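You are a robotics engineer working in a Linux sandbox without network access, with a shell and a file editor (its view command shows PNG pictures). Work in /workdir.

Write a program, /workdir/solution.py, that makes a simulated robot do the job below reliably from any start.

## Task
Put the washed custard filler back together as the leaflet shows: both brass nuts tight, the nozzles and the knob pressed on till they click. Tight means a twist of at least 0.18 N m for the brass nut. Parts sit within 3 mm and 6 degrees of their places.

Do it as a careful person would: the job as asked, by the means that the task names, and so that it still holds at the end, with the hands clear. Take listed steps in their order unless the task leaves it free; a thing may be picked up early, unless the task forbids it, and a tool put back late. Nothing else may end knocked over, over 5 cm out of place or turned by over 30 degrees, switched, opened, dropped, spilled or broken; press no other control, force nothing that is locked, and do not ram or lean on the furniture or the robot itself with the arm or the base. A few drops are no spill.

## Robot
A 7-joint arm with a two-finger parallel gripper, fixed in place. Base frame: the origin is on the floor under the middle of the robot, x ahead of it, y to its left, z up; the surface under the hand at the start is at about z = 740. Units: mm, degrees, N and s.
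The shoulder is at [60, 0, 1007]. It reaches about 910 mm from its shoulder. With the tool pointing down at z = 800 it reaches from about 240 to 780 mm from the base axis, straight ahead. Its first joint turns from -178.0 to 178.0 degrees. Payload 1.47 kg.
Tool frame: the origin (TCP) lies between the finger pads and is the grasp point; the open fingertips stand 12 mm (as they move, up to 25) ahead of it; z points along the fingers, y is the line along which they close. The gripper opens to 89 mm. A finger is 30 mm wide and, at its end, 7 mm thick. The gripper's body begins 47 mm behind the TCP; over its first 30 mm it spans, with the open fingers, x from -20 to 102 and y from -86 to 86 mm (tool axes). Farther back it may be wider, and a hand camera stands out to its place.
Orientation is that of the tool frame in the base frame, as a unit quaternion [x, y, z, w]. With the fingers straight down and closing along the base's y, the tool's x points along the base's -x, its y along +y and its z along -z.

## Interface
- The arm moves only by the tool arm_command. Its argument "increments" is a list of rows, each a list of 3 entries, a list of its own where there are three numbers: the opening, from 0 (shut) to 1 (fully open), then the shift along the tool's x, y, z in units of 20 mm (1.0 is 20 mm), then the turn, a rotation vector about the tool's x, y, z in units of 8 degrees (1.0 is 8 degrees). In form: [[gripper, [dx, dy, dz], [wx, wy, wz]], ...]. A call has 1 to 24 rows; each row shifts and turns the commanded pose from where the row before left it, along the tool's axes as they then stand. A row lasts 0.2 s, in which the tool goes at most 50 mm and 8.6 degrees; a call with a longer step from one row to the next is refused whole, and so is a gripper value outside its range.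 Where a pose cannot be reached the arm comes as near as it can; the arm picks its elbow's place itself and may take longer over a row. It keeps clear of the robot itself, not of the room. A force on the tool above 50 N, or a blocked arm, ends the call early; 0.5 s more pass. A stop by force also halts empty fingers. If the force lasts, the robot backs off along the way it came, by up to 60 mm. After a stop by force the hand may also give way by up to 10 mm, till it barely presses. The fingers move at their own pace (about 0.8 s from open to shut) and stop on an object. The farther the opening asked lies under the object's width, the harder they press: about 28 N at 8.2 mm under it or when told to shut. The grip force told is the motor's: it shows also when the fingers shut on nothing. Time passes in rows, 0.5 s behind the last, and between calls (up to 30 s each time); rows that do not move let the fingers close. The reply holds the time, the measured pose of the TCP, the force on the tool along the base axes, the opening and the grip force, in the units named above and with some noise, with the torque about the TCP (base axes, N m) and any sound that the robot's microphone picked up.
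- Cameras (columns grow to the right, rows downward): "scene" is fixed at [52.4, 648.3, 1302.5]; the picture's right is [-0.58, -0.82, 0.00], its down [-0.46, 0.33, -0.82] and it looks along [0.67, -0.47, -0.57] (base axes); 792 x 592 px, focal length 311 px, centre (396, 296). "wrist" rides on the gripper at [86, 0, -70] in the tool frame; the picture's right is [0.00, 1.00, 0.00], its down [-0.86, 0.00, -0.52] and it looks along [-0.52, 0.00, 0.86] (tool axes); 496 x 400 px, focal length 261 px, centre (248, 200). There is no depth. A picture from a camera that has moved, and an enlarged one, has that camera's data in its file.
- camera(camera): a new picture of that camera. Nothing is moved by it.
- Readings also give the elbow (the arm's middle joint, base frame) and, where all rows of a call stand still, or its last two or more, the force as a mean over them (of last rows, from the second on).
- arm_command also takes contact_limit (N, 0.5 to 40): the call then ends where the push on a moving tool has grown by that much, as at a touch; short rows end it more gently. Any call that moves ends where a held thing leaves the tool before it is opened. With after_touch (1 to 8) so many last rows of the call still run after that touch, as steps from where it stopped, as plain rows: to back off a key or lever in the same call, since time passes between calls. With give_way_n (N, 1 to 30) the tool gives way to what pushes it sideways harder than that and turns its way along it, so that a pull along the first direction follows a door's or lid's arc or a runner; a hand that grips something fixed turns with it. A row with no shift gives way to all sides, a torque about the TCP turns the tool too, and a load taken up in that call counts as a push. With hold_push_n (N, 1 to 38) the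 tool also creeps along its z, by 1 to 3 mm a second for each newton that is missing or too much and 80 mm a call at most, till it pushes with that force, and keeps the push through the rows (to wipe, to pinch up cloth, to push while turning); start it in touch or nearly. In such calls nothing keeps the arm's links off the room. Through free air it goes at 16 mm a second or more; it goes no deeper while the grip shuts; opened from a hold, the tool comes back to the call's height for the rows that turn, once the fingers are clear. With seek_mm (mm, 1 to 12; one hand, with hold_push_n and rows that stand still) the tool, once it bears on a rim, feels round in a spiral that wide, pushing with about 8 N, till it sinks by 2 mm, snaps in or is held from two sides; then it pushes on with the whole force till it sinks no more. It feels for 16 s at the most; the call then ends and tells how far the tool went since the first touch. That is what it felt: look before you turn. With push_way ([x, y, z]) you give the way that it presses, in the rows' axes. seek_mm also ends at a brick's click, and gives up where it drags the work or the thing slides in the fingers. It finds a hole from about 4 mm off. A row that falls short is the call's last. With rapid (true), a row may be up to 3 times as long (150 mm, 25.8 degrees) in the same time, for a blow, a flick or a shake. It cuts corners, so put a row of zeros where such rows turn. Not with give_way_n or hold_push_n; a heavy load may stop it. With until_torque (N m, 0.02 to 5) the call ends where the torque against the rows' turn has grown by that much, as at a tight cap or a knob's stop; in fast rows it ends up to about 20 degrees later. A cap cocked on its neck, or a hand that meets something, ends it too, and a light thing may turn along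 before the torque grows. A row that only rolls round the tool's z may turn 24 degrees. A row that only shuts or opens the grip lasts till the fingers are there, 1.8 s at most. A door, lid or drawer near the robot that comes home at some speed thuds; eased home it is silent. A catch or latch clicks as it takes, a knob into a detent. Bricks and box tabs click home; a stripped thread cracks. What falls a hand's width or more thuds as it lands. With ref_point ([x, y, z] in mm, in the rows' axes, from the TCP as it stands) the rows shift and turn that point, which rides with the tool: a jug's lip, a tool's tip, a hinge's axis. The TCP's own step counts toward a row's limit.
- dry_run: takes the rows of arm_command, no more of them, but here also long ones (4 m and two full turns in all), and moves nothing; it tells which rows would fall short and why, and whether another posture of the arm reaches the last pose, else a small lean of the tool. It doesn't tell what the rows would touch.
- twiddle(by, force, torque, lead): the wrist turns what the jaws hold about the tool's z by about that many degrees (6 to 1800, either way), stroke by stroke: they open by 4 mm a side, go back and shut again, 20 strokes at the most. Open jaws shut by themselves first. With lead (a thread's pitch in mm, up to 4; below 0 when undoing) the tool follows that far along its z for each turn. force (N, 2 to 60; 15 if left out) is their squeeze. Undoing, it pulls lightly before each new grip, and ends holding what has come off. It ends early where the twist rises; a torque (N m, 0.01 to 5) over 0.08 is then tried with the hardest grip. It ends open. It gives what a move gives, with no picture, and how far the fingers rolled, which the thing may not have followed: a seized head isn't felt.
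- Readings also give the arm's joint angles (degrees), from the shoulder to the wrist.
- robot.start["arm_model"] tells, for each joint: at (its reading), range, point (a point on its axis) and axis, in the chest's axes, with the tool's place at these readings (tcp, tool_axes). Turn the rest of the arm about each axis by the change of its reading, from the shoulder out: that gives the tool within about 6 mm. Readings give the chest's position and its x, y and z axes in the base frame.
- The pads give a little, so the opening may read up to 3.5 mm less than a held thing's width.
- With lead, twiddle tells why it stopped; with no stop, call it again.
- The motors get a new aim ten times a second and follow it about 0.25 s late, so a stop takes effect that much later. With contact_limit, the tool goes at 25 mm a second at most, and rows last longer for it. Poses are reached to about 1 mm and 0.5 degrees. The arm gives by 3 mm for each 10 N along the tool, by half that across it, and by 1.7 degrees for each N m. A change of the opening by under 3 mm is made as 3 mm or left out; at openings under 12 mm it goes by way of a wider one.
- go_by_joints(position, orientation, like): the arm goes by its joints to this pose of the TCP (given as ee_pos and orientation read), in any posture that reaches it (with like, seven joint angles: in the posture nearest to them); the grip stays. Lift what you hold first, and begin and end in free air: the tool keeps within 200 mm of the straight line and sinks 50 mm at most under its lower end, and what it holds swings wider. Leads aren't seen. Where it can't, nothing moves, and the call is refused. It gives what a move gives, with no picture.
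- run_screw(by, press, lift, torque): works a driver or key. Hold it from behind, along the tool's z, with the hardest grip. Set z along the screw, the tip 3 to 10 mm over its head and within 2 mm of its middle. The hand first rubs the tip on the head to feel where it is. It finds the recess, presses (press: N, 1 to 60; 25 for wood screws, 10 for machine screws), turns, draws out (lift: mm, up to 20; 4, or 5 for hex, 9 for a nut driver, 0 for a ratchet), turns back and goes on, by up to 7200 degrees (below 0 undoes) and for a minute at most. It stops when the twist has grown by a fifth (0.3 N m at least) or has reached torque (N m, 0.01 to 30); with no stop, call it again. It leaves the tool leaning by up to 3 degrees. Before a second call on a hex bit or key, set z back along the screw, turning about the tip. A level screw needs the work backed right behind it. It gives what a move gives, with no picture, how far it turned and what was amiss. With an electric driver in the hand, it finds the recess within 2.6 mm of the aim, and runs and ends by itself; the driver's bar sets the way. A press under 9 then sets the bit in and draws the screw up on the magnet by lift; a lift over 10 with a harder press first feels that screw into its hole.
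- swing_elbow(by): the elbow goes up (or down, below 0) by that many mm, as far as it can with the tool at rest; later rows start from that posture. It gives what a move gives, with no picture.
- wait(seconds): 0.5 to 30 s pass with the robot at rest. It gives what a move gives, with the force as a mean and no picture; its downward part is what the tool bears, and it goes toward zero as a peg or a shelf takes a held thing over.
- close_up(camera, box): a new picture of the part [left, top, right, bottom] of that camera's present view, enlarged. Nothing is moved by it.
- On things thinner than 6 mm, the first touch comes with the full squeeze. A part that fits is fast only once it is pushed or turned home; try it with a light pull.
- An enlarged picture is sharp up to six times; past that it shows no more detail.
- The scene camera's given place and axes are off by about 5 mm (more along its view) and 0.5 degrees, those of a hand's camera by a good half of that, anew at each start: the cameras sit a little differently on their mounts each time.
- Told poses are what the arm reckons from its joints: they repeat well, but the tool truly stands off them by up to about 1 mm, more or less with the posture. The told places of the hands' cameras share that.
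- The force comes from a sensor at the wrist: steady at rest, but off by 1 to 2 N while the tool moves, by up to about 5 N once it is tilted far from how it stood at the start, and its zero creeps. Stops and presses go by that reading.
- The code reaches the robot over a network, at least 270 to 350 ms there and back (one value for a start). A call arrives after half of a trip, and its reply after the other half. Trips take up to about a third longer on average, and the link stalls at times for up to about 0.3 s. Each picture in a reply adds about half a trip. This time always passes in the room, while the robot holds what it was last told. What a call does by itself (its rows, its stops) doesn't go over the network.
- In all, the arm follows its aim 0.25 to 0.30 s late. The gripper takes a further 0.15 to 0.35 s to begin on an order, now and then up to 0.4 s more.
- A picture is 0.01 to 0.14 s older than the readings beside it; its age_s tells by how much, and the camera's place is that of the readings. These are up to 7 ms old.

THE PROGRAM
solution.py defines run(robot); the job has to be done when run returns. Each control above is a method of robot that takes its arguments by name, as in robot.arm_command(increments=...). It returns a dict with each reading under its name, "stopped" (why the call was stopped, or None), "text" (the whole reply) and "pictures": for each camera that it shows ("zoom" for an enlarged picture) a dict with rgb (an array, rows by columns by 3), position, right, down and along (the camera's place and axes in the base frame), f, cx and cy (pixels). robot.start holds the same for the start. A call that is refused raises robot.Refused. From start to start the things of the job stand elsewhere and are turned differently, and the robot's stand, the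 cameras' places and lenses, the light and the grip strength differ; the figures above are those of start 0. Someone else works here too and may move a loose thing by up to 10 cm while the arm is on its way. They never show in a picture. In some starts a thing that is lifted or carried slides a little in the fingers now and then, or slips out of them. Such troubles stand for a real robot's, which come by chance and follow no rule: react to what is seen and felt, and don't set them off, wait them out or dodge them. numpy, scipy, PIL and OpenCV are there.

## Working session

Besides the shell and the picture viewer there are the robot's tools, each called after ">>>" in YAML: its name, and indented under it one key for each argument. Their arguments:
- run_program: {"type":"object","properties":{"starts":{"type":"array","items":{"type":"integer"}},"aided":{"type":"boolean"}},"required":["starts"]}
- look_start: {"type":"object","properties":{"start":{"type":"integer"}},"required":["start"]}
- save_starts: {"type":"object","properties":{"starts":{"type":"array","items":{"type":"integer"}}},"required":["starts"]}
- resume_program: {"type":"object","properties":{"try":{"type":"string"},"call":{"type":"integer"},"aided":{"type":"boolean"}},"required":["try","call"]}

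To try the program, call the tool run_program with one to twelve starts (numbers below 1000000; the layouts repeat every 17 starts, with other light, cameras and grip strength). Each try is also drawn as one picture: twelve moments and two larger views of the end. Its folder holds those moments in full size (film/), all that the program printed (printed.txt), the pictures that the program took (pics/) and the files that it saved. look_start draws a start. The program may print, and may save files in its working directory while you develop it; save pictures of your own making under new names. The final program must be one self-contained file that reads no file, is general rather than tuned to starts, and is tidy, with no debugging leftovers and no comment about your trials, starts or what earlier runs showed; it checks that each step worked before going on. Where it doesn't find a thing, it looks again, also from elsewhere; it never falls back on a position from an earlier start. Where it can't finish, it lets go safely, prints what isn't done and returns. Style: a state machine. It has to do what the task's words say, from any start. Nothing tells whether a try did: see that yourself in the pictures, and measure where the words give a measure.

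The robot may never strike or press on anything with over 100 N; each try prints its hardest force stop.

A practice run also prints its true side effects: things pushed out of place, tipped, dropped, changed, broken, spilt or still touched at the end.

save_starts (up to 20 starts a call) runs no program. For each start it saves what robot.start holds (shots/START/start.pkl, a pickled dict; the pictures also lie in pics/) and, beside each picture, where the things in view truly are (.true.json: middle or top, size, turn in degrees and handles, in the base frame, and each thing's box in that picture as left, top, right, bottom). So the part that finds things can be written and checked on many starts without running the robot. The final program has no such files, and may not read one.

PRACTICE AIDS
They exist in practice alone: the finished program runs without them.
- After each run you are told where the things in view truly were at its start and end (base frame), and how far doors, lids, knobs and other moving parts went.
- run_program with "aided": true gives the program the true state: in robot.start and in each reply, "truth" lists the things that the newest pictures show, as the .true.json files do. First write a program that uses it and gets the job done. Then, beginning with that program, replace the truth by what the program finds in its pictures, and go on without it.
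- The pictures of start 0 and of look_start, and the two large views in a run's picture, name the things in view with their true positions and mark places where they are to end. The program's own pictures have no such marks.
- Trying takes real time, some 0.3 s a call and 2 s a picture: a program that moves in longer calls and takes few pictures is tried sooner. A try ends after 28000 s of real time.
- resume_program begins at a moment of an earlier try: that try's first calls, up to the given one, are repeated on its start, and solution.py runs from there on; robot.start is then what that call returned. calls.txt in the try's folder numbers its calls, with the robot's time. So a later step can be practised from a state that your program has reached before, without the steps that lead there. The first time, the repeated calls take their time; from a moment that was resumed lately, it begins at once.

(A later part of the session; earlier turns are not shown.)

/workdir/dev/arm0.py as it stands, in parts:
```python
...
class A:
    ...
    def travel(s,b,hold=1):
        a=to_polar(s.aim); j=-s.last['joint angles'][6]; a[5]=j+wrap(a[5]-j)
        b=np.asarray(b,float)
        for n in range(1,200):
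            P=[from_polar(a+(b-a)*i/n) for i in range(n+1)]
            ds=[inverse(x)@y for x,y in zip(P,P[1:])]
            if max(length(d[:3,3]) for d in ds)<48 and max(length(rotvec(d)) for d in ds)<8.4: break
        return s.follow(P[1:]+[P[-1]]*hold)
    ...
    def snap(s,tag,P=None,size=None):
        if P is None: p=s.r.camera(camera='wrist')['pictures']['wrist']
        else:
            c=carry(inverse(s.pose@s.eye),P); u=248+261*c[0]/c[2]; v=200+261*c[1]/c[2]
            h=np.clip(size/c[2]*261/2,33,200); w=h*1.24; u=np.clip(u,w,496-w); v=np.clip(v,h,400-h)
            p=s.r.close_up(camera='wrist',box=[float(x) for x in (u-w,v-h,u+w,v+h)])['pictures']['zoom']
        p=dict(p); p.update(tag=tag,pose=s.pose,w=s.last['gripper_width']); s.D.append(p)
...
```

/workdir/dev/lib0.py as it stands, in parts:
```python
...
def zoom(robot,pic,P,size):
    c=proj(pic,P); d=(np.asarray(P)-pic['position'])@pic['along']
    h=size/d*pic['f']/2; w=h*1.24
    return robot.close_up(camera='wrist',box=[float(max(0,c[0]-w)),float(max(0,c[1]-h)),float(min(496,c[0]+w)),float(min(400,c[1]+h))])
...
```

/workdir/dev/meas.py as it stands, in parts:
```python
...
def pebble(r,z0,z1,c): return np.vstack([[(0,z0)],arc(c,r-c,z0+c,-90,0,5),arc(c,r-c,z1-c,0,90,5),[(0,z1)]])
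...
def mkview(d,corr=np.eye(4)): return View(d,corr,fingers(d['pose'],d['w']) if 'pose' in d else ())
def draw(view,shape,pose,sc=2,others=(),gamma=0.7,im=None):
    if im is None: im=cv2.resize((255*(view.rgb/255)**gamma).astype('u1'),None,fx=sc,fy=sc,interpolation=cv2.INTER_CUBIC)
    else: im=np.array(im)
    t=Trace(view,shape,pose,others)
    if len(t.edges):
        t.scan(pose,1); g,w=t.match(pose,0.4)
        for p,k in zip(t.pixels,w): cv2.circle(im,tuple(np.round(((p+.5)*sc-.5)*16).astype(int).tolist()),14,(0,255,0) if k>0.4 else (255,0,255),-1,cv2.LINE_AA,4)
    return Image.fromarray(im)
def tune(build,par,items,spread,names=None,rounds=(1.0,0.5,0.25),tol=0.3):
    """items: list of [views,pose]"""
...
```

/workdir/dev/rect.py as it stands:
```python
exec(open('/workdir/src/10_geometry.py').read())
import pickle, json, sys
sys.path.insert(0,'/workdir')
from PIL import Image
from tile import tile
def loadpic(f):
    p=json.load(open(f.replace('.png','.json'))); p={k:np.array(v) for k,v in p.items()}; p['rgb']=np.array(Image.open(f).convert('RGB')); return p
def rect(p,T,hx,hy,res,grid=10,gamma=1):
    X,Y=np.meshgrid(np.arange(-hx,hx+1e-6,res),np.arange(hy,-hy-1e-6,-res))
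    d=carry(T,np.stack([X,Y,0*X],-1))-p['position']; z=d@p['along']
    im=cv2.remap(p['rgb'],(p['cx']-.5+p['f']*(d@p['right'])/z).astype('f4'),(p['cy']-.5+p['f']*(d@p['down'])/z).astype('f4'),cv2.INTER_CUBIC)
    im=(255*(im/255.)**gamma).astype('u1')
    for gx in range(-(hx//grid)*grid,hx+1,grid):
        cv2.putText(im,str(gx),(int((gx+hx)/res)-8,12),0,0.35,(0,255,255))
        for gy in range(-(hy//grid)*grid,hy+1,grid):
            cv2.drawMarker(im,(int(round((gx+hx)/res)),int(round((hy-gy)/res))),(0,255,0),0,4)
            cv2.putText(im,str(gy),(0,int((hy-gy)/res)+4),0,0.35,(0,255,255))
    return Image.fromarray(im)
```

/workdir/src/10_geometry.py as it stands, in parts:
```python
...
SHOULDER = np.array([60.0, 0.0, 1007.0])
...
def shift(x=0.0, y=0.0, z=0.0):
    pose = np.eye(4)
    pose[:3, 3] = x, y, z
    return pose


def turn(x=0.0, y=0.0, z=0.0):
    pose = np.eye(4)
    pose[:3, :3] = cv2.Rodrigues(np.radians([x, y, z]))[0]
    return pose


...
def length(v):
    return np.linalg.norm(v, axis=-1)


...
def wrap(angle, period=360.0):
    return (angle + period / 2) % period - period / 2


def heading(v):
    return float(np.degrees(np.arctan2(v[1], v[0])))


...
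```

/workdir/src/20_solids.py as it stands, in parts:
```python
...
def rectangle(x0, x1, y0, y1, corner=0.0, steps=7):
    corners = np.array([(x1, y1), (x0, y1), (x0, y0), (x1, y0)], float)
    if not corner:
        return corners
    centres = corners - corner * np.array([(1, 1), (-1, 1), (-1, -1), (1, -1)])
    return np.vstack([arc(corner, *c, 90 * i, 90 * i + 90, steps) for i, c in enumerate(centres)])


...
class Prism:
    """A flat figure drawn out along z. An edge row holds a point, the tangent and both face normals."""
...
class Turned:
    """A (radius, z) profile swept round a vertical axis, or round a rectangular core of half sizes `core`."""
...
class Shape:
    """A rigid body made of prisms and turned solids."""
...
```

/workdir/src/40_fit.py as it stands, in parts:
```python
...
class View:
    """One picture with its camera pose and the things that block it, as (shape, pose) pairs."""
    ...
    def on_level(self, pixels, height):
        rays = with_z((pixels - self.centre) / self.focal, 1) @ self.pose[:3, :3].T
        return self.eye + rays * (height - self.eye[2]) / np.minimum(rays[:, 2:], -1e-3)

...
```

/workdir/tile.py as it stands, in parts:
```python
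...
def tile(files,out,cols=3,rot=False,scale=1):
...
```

View /workdir/pics/a.png

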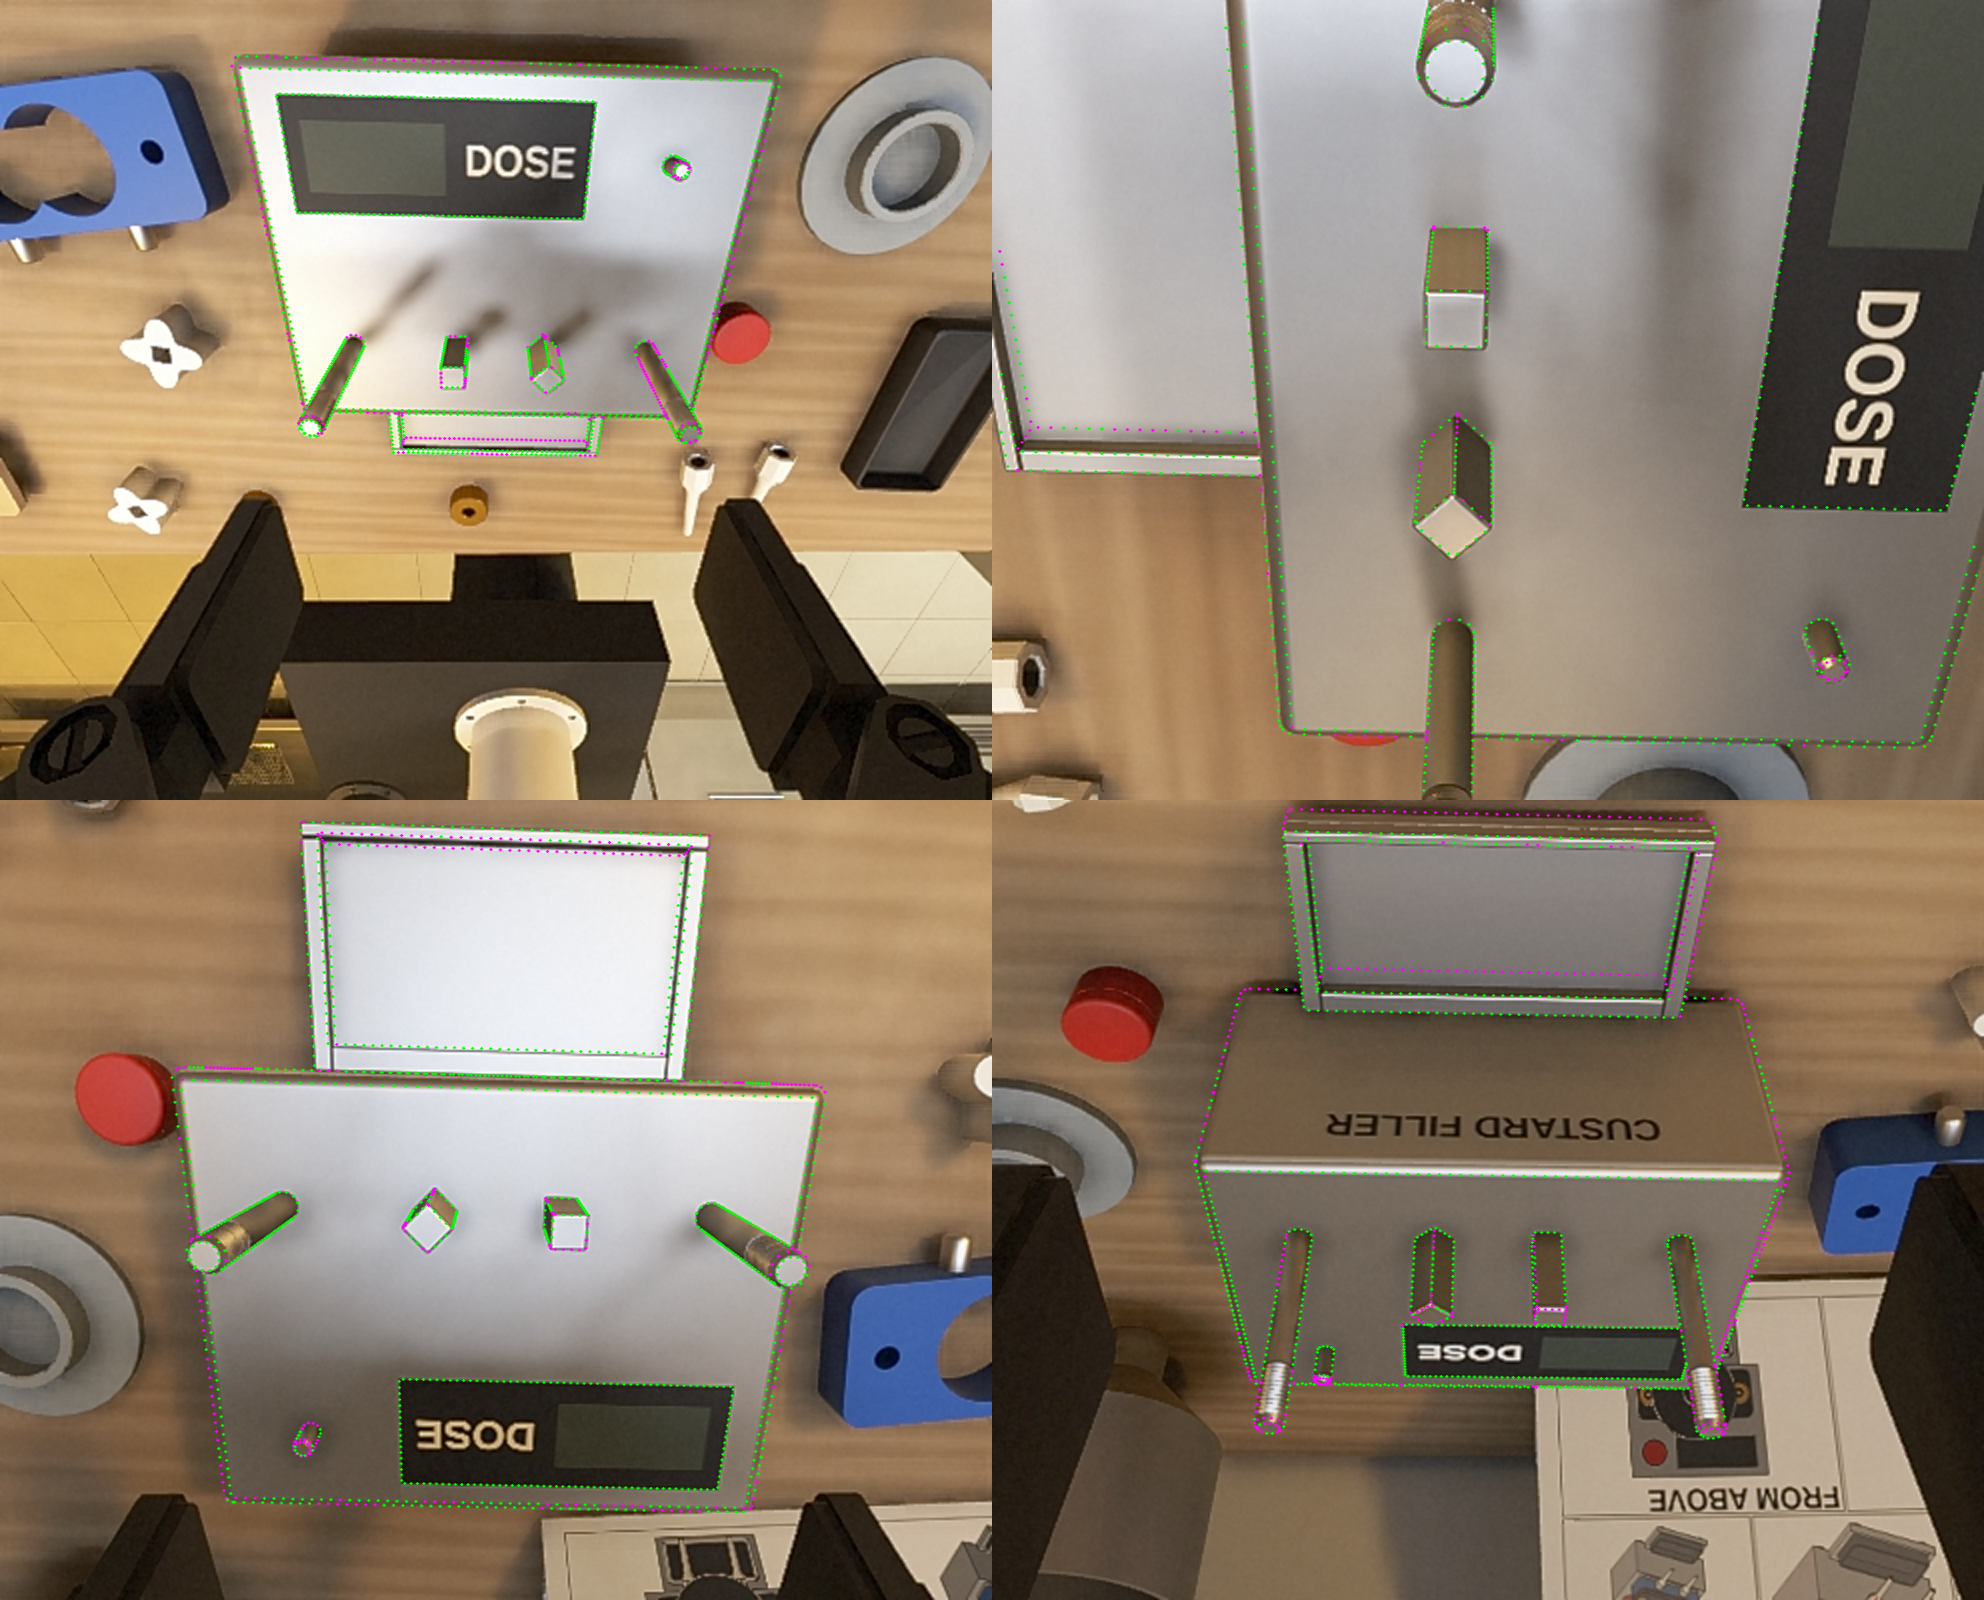

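```bash
cd /workdir; cat > dev/meas2.py <<'E'
exec(open('/workdir/dev/meas.py').read())
import inspect
C=pickle.load(open('dev/C0.pkl','rb'))
Z=[mkview(loadpic(f),C) for f in sorted(glob.glob('runs/003_start0/pics/*zoom.png'))[13:]]
def eight(r):
    a=np.degrees(np.arccos(17/r)); return np.vstack([arc(r,17,0,a-180,180-a,40)[:-1],arc(r,-17,0,a,360-a,40)[:-1]])
def plate(t,c,h,inner,X=73,Y=29): return Prism(rectangle(-X,X,-Y,Y,c),0,t,[arc(h,58),arc(h,-58)]+inner)
def wear(c=8,h=4.7,k=7,X=73,Y=29): return Shape(plate(6,c,h,[arc(k,17),arc(k,-17)],X,Y))
def gasket(c=8,h=4.7,k=23): return Shape(plate(4,c,h,[eight(k)]))
def housing(c=8,h=4.7,k=22): return Shape(plate(24,c,h,[eight(k)]))
def cover(c=8,h=4.7,k=12,t=8,ro=22,ri=17): return Shape(plate(t,c,h,[arc(k)]),Turned([(ri,t-1),(ro,t-1),(ro,24),(ri,24)]))
def lid(R=54,a=6,b=10,r=48,k=13,k0=20,s=6): return Shape(Turned([(0,0),(r,0),(r,a),(R,a),(R,b),(s,b),(s,k0),(0,k0)]),Turned(pebble(k,k0,34,3)))
def tray(c=6,w=3,f=3,X=55,Y=28): return Shape(Turned([(0,0),(c,0),(c,20),(c-w,20),(c-w,f),(0,f)],core=(X-c,Y-c)))
def nut(R=13,r=4.2): return Shape(Prism(arc(R,steps=12),0,14,[arc(r,steps=12)],1))
def knob(R=15,c=2): return Shape(Turned(pebble(R,0,18,c),spacing=1))
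def follower(R=47.5,t=5,s=4.5,k=11,k0=44): return Shape(Turned([(0,0),(R,0),(R,t),(s,t),(s,k0),(0,k0)]),Turned(pebble(k,k0,58,2)))
def hopper(R=52,w=3,a=20,b=50,r=16,ri=13): return Shape(Turned([(ri,0),(r,0),(r,a),(R,b),(R,120),(R-w,120),(R-w,b+1.5),(ri,a+1.5)]))
def nozzle(R=9.2,a=18,b=28,r0=4,r1=3,rc=8.5): return Shape(Prism(arc(R,0,0,22.5,382.5,8),0,a,[arc(5,steps=16)],1.5),Turned([(0,a),(rc,a),(r0,b),(r1,72),(0,72)],spacing=1.5))
def get(s,name,k=0):
    T,D=pickle.load(open(f'runs/005_start{s}/d.pkl','rb')); i=[j for j,t in enumerate(T) if t['name']==name][k]
    return [mkview(d,C if s==0 else np.eye(4)) for d in D if d['tag']==i]+[View(d) for d in D if d['tag']==('s',i)]
P=lambda x,y,z,yaw=0: shift(x,y,z)@turn(z=yaw)
lie=lambda x,y,z,yaw,t,h: shift(x,y,z)@turn(z=yaw)@turn(x=t)@shift(z=-h)
J={'wear':(wear,[(v,P(388,401,753,-93)) for v in Z[2:4]]),'gasket':(gasket,[(v,P(478,396,753,-93)) for v in Z[4:6]]),
'housing':(housing,[(v,P(564.5,224.5,740,-85)) for v in Z[6:8]]),'cover':(cover,[(v,P(568,391,753,-93)) for v in [Z[5]]+get(0,'pump cover')]),
'lid':(lid,[(v,P(389,-374,740)) for v in Z[10:12]+get(0,'hopper lid')[1:]]),'tray':(tray,[(v,P(428,-232,740,-3)) for v in Z[12:14]]),
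'nut':(nut,[(v,P(348,184,740,75)) for v in Z[14:16]]),'knob':(knob,[(v,P(478,-109,740)) for v in Z[18:20]]),
'follower':(follower,[(v,P(598,-330,740)) for v in get(0,'follower plate')]),
'nozzle':(nozzle,[(v,lie(356,-109,747,-83,96,36)) for v in Z[16:18]]),
'hopper':(hopper,[(v,P(712,-157,740)) for v in get(0,'hopper')]+[(v,lie(666,105,792,10,90,60)) for v in get(9,'hopper')])}
if __name__=='__main__':
  ims=[]
  for k,(b,items) in J.items():
    par={a:v.default for a,v in inspect.signature(b).parameters.items()}
    items=[[[v],Fit([v],b(**par),p,(3,3,.5,.2,.2,1),reach=5 if k in('nut','nozzle') else 14).pose] for v,p in items]
    print(k);par=tune(b,par,items,(.5,.5,.1,.1,.1,.3),rounds=(0.8,0.4))
    print([it[1][:3,3].round(1) for it in items])
    ims+=[draw(it[0][0],b(**par),it[1],sc=496/it[0][0].size[0]) for it in items[(-1 if k in ('wear','gasket','housing','tray','knob','nut') else -2):]]
  tile(ims,'pics/a.png',4)
E
python3 dev/meas2.py
```

```text
wear
{'c': 7.97, 'h': 4.36, 'k': 6.9, 'X': 73.04, 'Y': 29.04} 0.876
{'c': 8.29, 'h': 4.34, 'k': 6.93, 'X': 73.07, 'Y': 29.07} 0.869
[array([387.4, 400.6, 754.2]), array([387.6, 400.7, 753.7])]
gasket
{'c': 7.88, 'h': 4.57, 'k': 21.8} 0.78
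{'c': 8.08, 'h': 4.55, 'k': 22.4} 0.798
[array([477.2, 395.6, 753.3]), array([478.2, 395.5, 753.1])]
housing
{'c': 8.27, 'h': 4.51, 'k': 22.14} 0.804
{'c': 8.27, 'h': 4.56, 'k': 22.21} 0.764
[array([564.6, 224. , 740.5]), array([565.3, 224.2, 739.8])]
cover
{'c': 8.06, 'h': 4.58, 'k': 11.96, 't': 8.11, 'ro': 22.13, 'ri': 18.2} 0.689
{'c': 8.09, 'h': 4.63, 'k': 11.79, 't': 8.02, 'ro': 21.98, 'ri': 18.66} 0.689
[array([568.2, 390.4, 753. ]), array([567.1, 390.9, 753.2])]
lid
{'R': 53.92, 'a': 5.87, 'b': 9.99, 'r': 46.8, 'k': 12.49, 'k0': 18.8, 's': 7.2} 0.679
{'R': 53.88, 'a': 6.07, 'b': 10.04, 'r': 46.78, 'k': 12.79, 'k0': 18.24, 's': 6.72} 0.687
[array([ 388. , -374.5,  740.6]), array([ 389.3, -374.7,  740.3]), array([ 392.5, -359.4,  739. ])]
tray
{'c': 6.25, 'w': 1.8, 'f': 4.2, 'X': 54.9, 'Y': 27.98} 0.601
{'c': 6.3, 'w': 2.4, 'f': 4.8, 'X': 54.95, 'Y': 27.98} 0.611
[array([ 427.9, -232.7,  740.1]), array([ 428.5, -232.7,  740. ])]
nut
{'R': 12.83, 'r': 4.65} 0.711
{'R': 12.8, 'r': 4.59} 0.667
[array([347.5, 183.9, 739.8]), array([347.4, 183.9, 739.8])]
knob
{'R': 14.91, 'c': 1.12} 0.859
{'R': 14.86, 'c': 1.06} 0.868
[array([ 477.5, -108.9,  739.7]), array([ 477.9, -109.3,  740.3])]
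follower
{'R': 47.4, 't': 5.13, 's': 4.56, 'k': 10.26, 'k0': 42.8} 0.656
{'R': 47.38, 't': 5.27, 's': 4.68, 'k': 10.86, 'k0': 42.2} 0.665
[array([ 597.3, -330. ,  740.8]), array([ 599.4, -316.5,  738.9])]
nozzle
{'R': 9.36, 'a': 17.58, 'b': 28.38, 'r0': 3.99, 'r1': 2.97, 'rc': 8.55} 0.811
{'R': 9.49, 'a': 17.6, 'b': 28.51, 'r0': 3.99, 'r1': 2.94, 'rc': 8.71} 0.784
[array([ 391.2, -105. ,  750.9]), array([ 392.1, -105.3,  750.9])]
hopper
{'R': 51.89, 'w': 3.01, 'a': 19.84, 'b': 50.03, 'r': 16.04, 'ri': 13.24} 0.562
{'R': 51.88, 'w': 3.02, 'a': 19.77, 'b': 50.03, 'r': 16.16, 'ri': 13.33} 0.514
[array([ 711.6, -156.3,  740.4]), array([ 710.3, -141.7,  738.6]), array([656.8, 164. , 793. ]), array([644.6, 166.3, 790.6])]
```

View /workdir/pics/a.png

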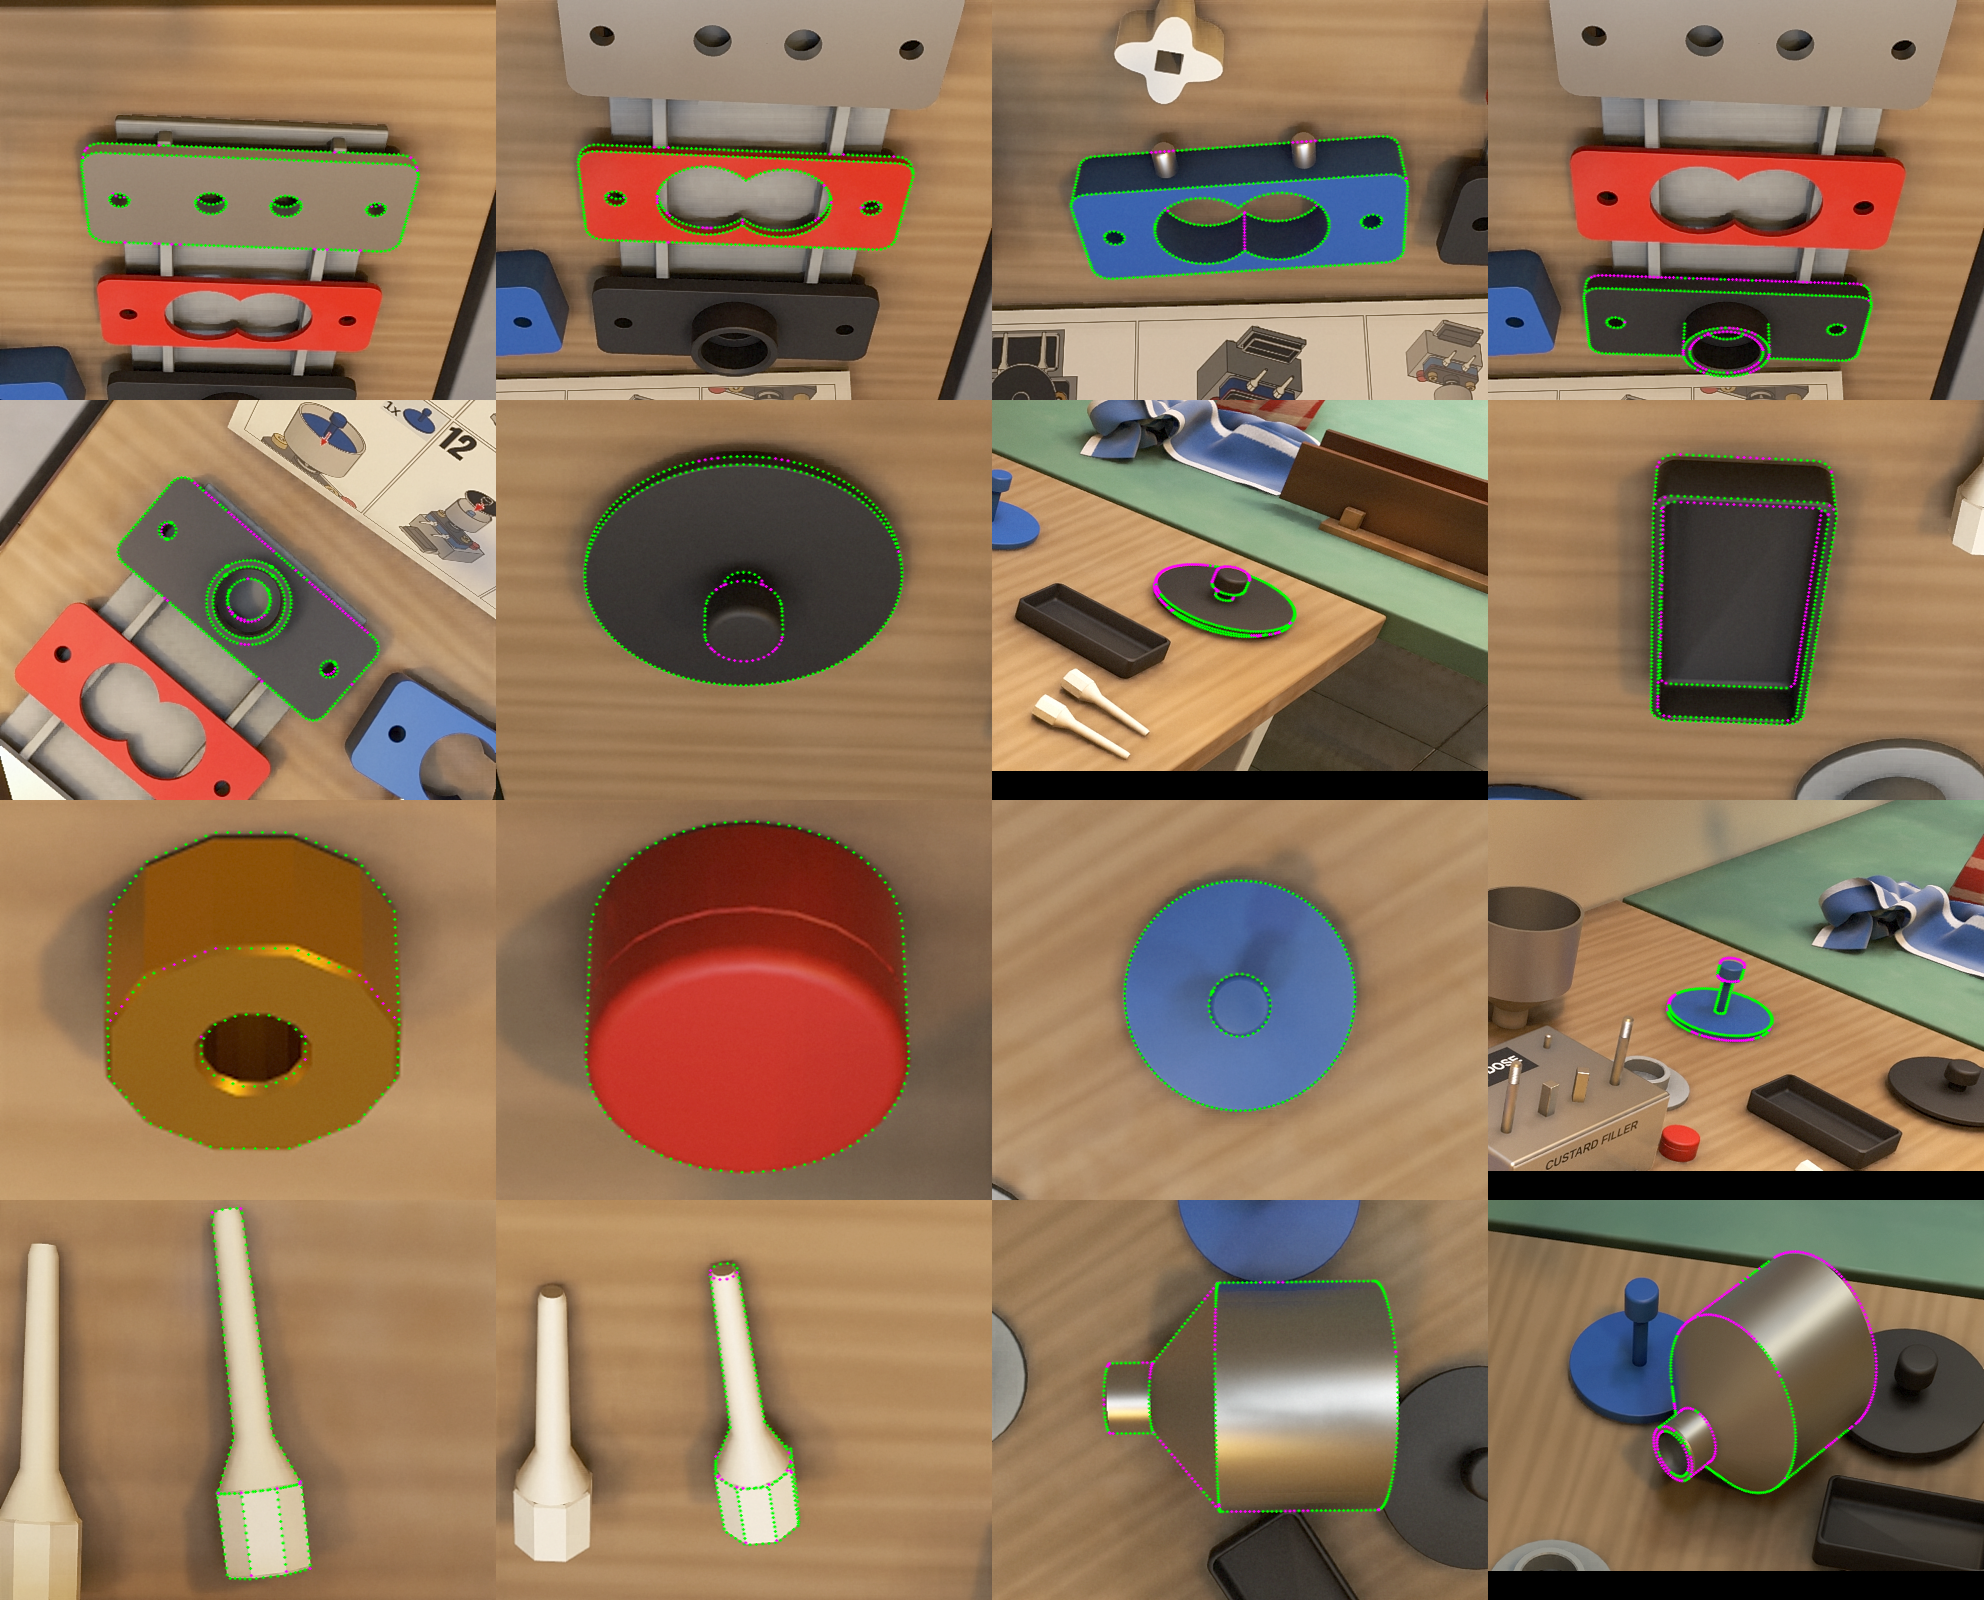

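```bash
cd /workdir; python3 -c "
__name__='x'
exec(open('dev/meas2.py').read())
def rv(v,*a,**k):
    p=dict(rgb=v.rgb.astype('u1'),position=v.eye,right=v.pose[:3,0],down=v.pose[:3,1],along=v.pose[:3,2],f=v.focal,cx=v.centre[0]+.5,cy=v.centre[1]+.5); return rect(p,*a,**k)
H=P(564.8,224.1,740,-85)
H=Fit(Z[6:8],housing(),H,(1,1,.1,.1,.1,1)).pose
T,D=pickle.load(open('runs/005_start0/d.pkl','rb')); V=[mkview(d,C) for d in D if d['tag']=='survey']
tile([rv(Z[8],P(361,251,762,105),25,25,0.1,5),rv(Z[6],H@shift(0,-20,12),50,50,0.2),rv(Z[7],H@shift(0,-42,0)@turn(x=90),50,50,0.2),rv(get(0,'pump cover')[0],P(567.1,390.9,777),25,25,0.1,5,0.5),
 rv(V[2],P(560,-140,745),50,50,.2),rv(V[4],P(478,396,744,-93),150,150,.6,30),rv(V[3],P(750,250,740,-90),250,250,1,50),rv(V[2],P(550,0,740,-90),600,600,2.4,100)],'pics/a.png',4)
# rotor radial profile
v=Z[8]; Tm=P(361,251,762,105)
im=np.array(rv(v,Tm,25,25,0.05,100)).astype(float); m=(im[...,2]>110).astype('u1')
cs=sorted(cv2.findContours(m,cv2.RETR_LIST,cv2.CHAIN_APPROX_NONE)[0],key=len)[::-1]
for c in cs[:2]:
    p=c[:,0]*0.05; M=cv2.moments(c); p=p-np.array([M['m10'],M['m01']])/M['m00']*0.05
    a=np.degrees(np.arctan2(p[:,1],p[:,0])); r=length(p); a0=np.degrees(np.angle(np.sum((r-r.mean())*np.exp(4j*np.radians(a)))))/4
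    a=abs(wrap(a-a0,90)); print(a0,[(k,round(np.median(r[abs(a-k)<.8]),2)) for k in range(0,46,5)])
"
```

```text
0.4151406667775087 [(0, np.float64(20.39)), (5, np.float64(20.13)), (10, np.float64(19.34)), (15, np.float64(18.12)), (20, np.float64(16.64)), (25, np.float64(15.08)), (30, np.float64(13.65)), (35, np.float64(12.5)), (40, np.float64(11.72)), (45, np.float64(11.48))]
-44.599986474929175 [(0, np.float64(6.81)), (5, np.float64(6.54)), (10, np.float64(6.13)), (15, np.float64(5.79)), (20, np.float64(5.52)), (25, np.float64(5.34)), (30, np.float64(5.18)), (35, np.float64(5.08)), (40, np.float64(5.02)), (45, np.float64(5.0))]
```

View /workdir/pics/a.png

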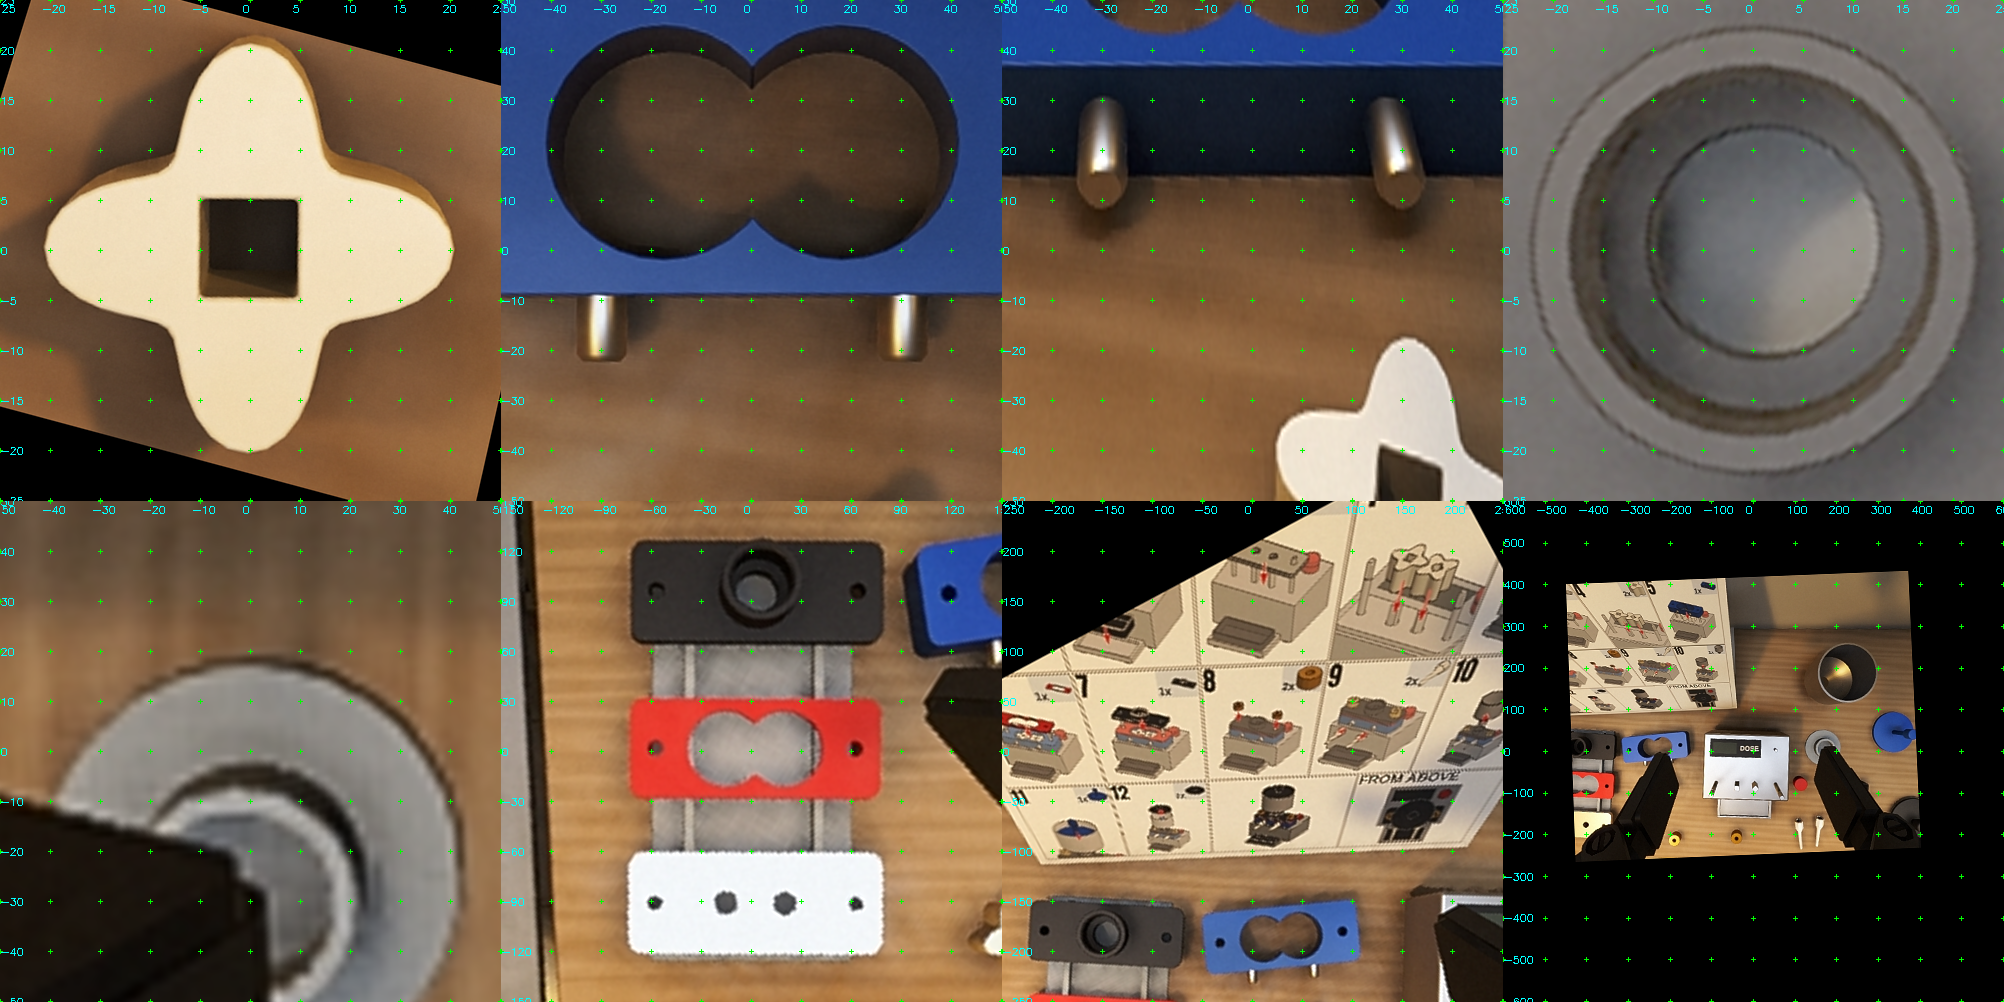

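```bash
cd /workdir; python3 -c "
exec(open('dev/meas.py').read())
for s in range(20):
    d=pickle.load(open(f'shots/{s}/start.pkl','rb')); v=View(d['pictures']['scene']); a=v.on_level(v.centre[None],740)[0]
    b=np.array(json.load(open(f'shots/{s}/pics/000_scene.true.json'))['things'][0]['centre'])
    print(s,round(heading(a-SHOULDER)),round(heading(b-SHOULDER)),round(heading(v.on_level(v.centre[None],900)[0]-SHOULDER)),end=' | ')
"
cat src/10_geometry.py dev/arm0.py - > solution.py <<'E'
def run(robot):
    t0=time.time(); a=A(robot); T=robot.start['truth']
    p=robot.start['pictures']['scene']; b0=heading(p['position']+p['along']*(900-p['position'][2])/p['along'][2]-SHOULDER)
    for k in (-3,-2,-1,0,1,2,3):
        a.travel([b0+21*k,520,1100,0,-28,0]); a.snap('survey')
    for i,t in sorted(enumerate(T),key=lambda t:-heading(np.array(t[1]['centre'])-SHOULDER)):
        c=np.array(t['centre']); az=heading(c-SHOULDER); r=length((c-SHOULDER)[:2]); s=max(t['size'])
        if t['name'] in ('hopper','pump cover','brass nut'):
            a.travel([az,min(r-50,610),960,0,-31,0]); a.snap(i,c,s*1.2+60)
    pickle.dump((T,a.D),open('d.pkl','wb'))
E
```

```text
0 15 2 34 | 1 15 1 23 | 2 -5 -4 -19 | 3 48 35 54 | 4 45 40 49 | 5 63 47 73 | 6 40 34 19 | 7 36 36 54 | 8 60 45 66 | 9 53 41 58 | 10 50 54 52 | 11 58 47 57 | 12 74 52 67 | 13 47 53 37 | 14 33 7 44 | 15 53 41 74 | 16 72 54 68 | 17 -3 2 -19 | 18 14 1 25 | 19 -7 -4 8 | 
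```

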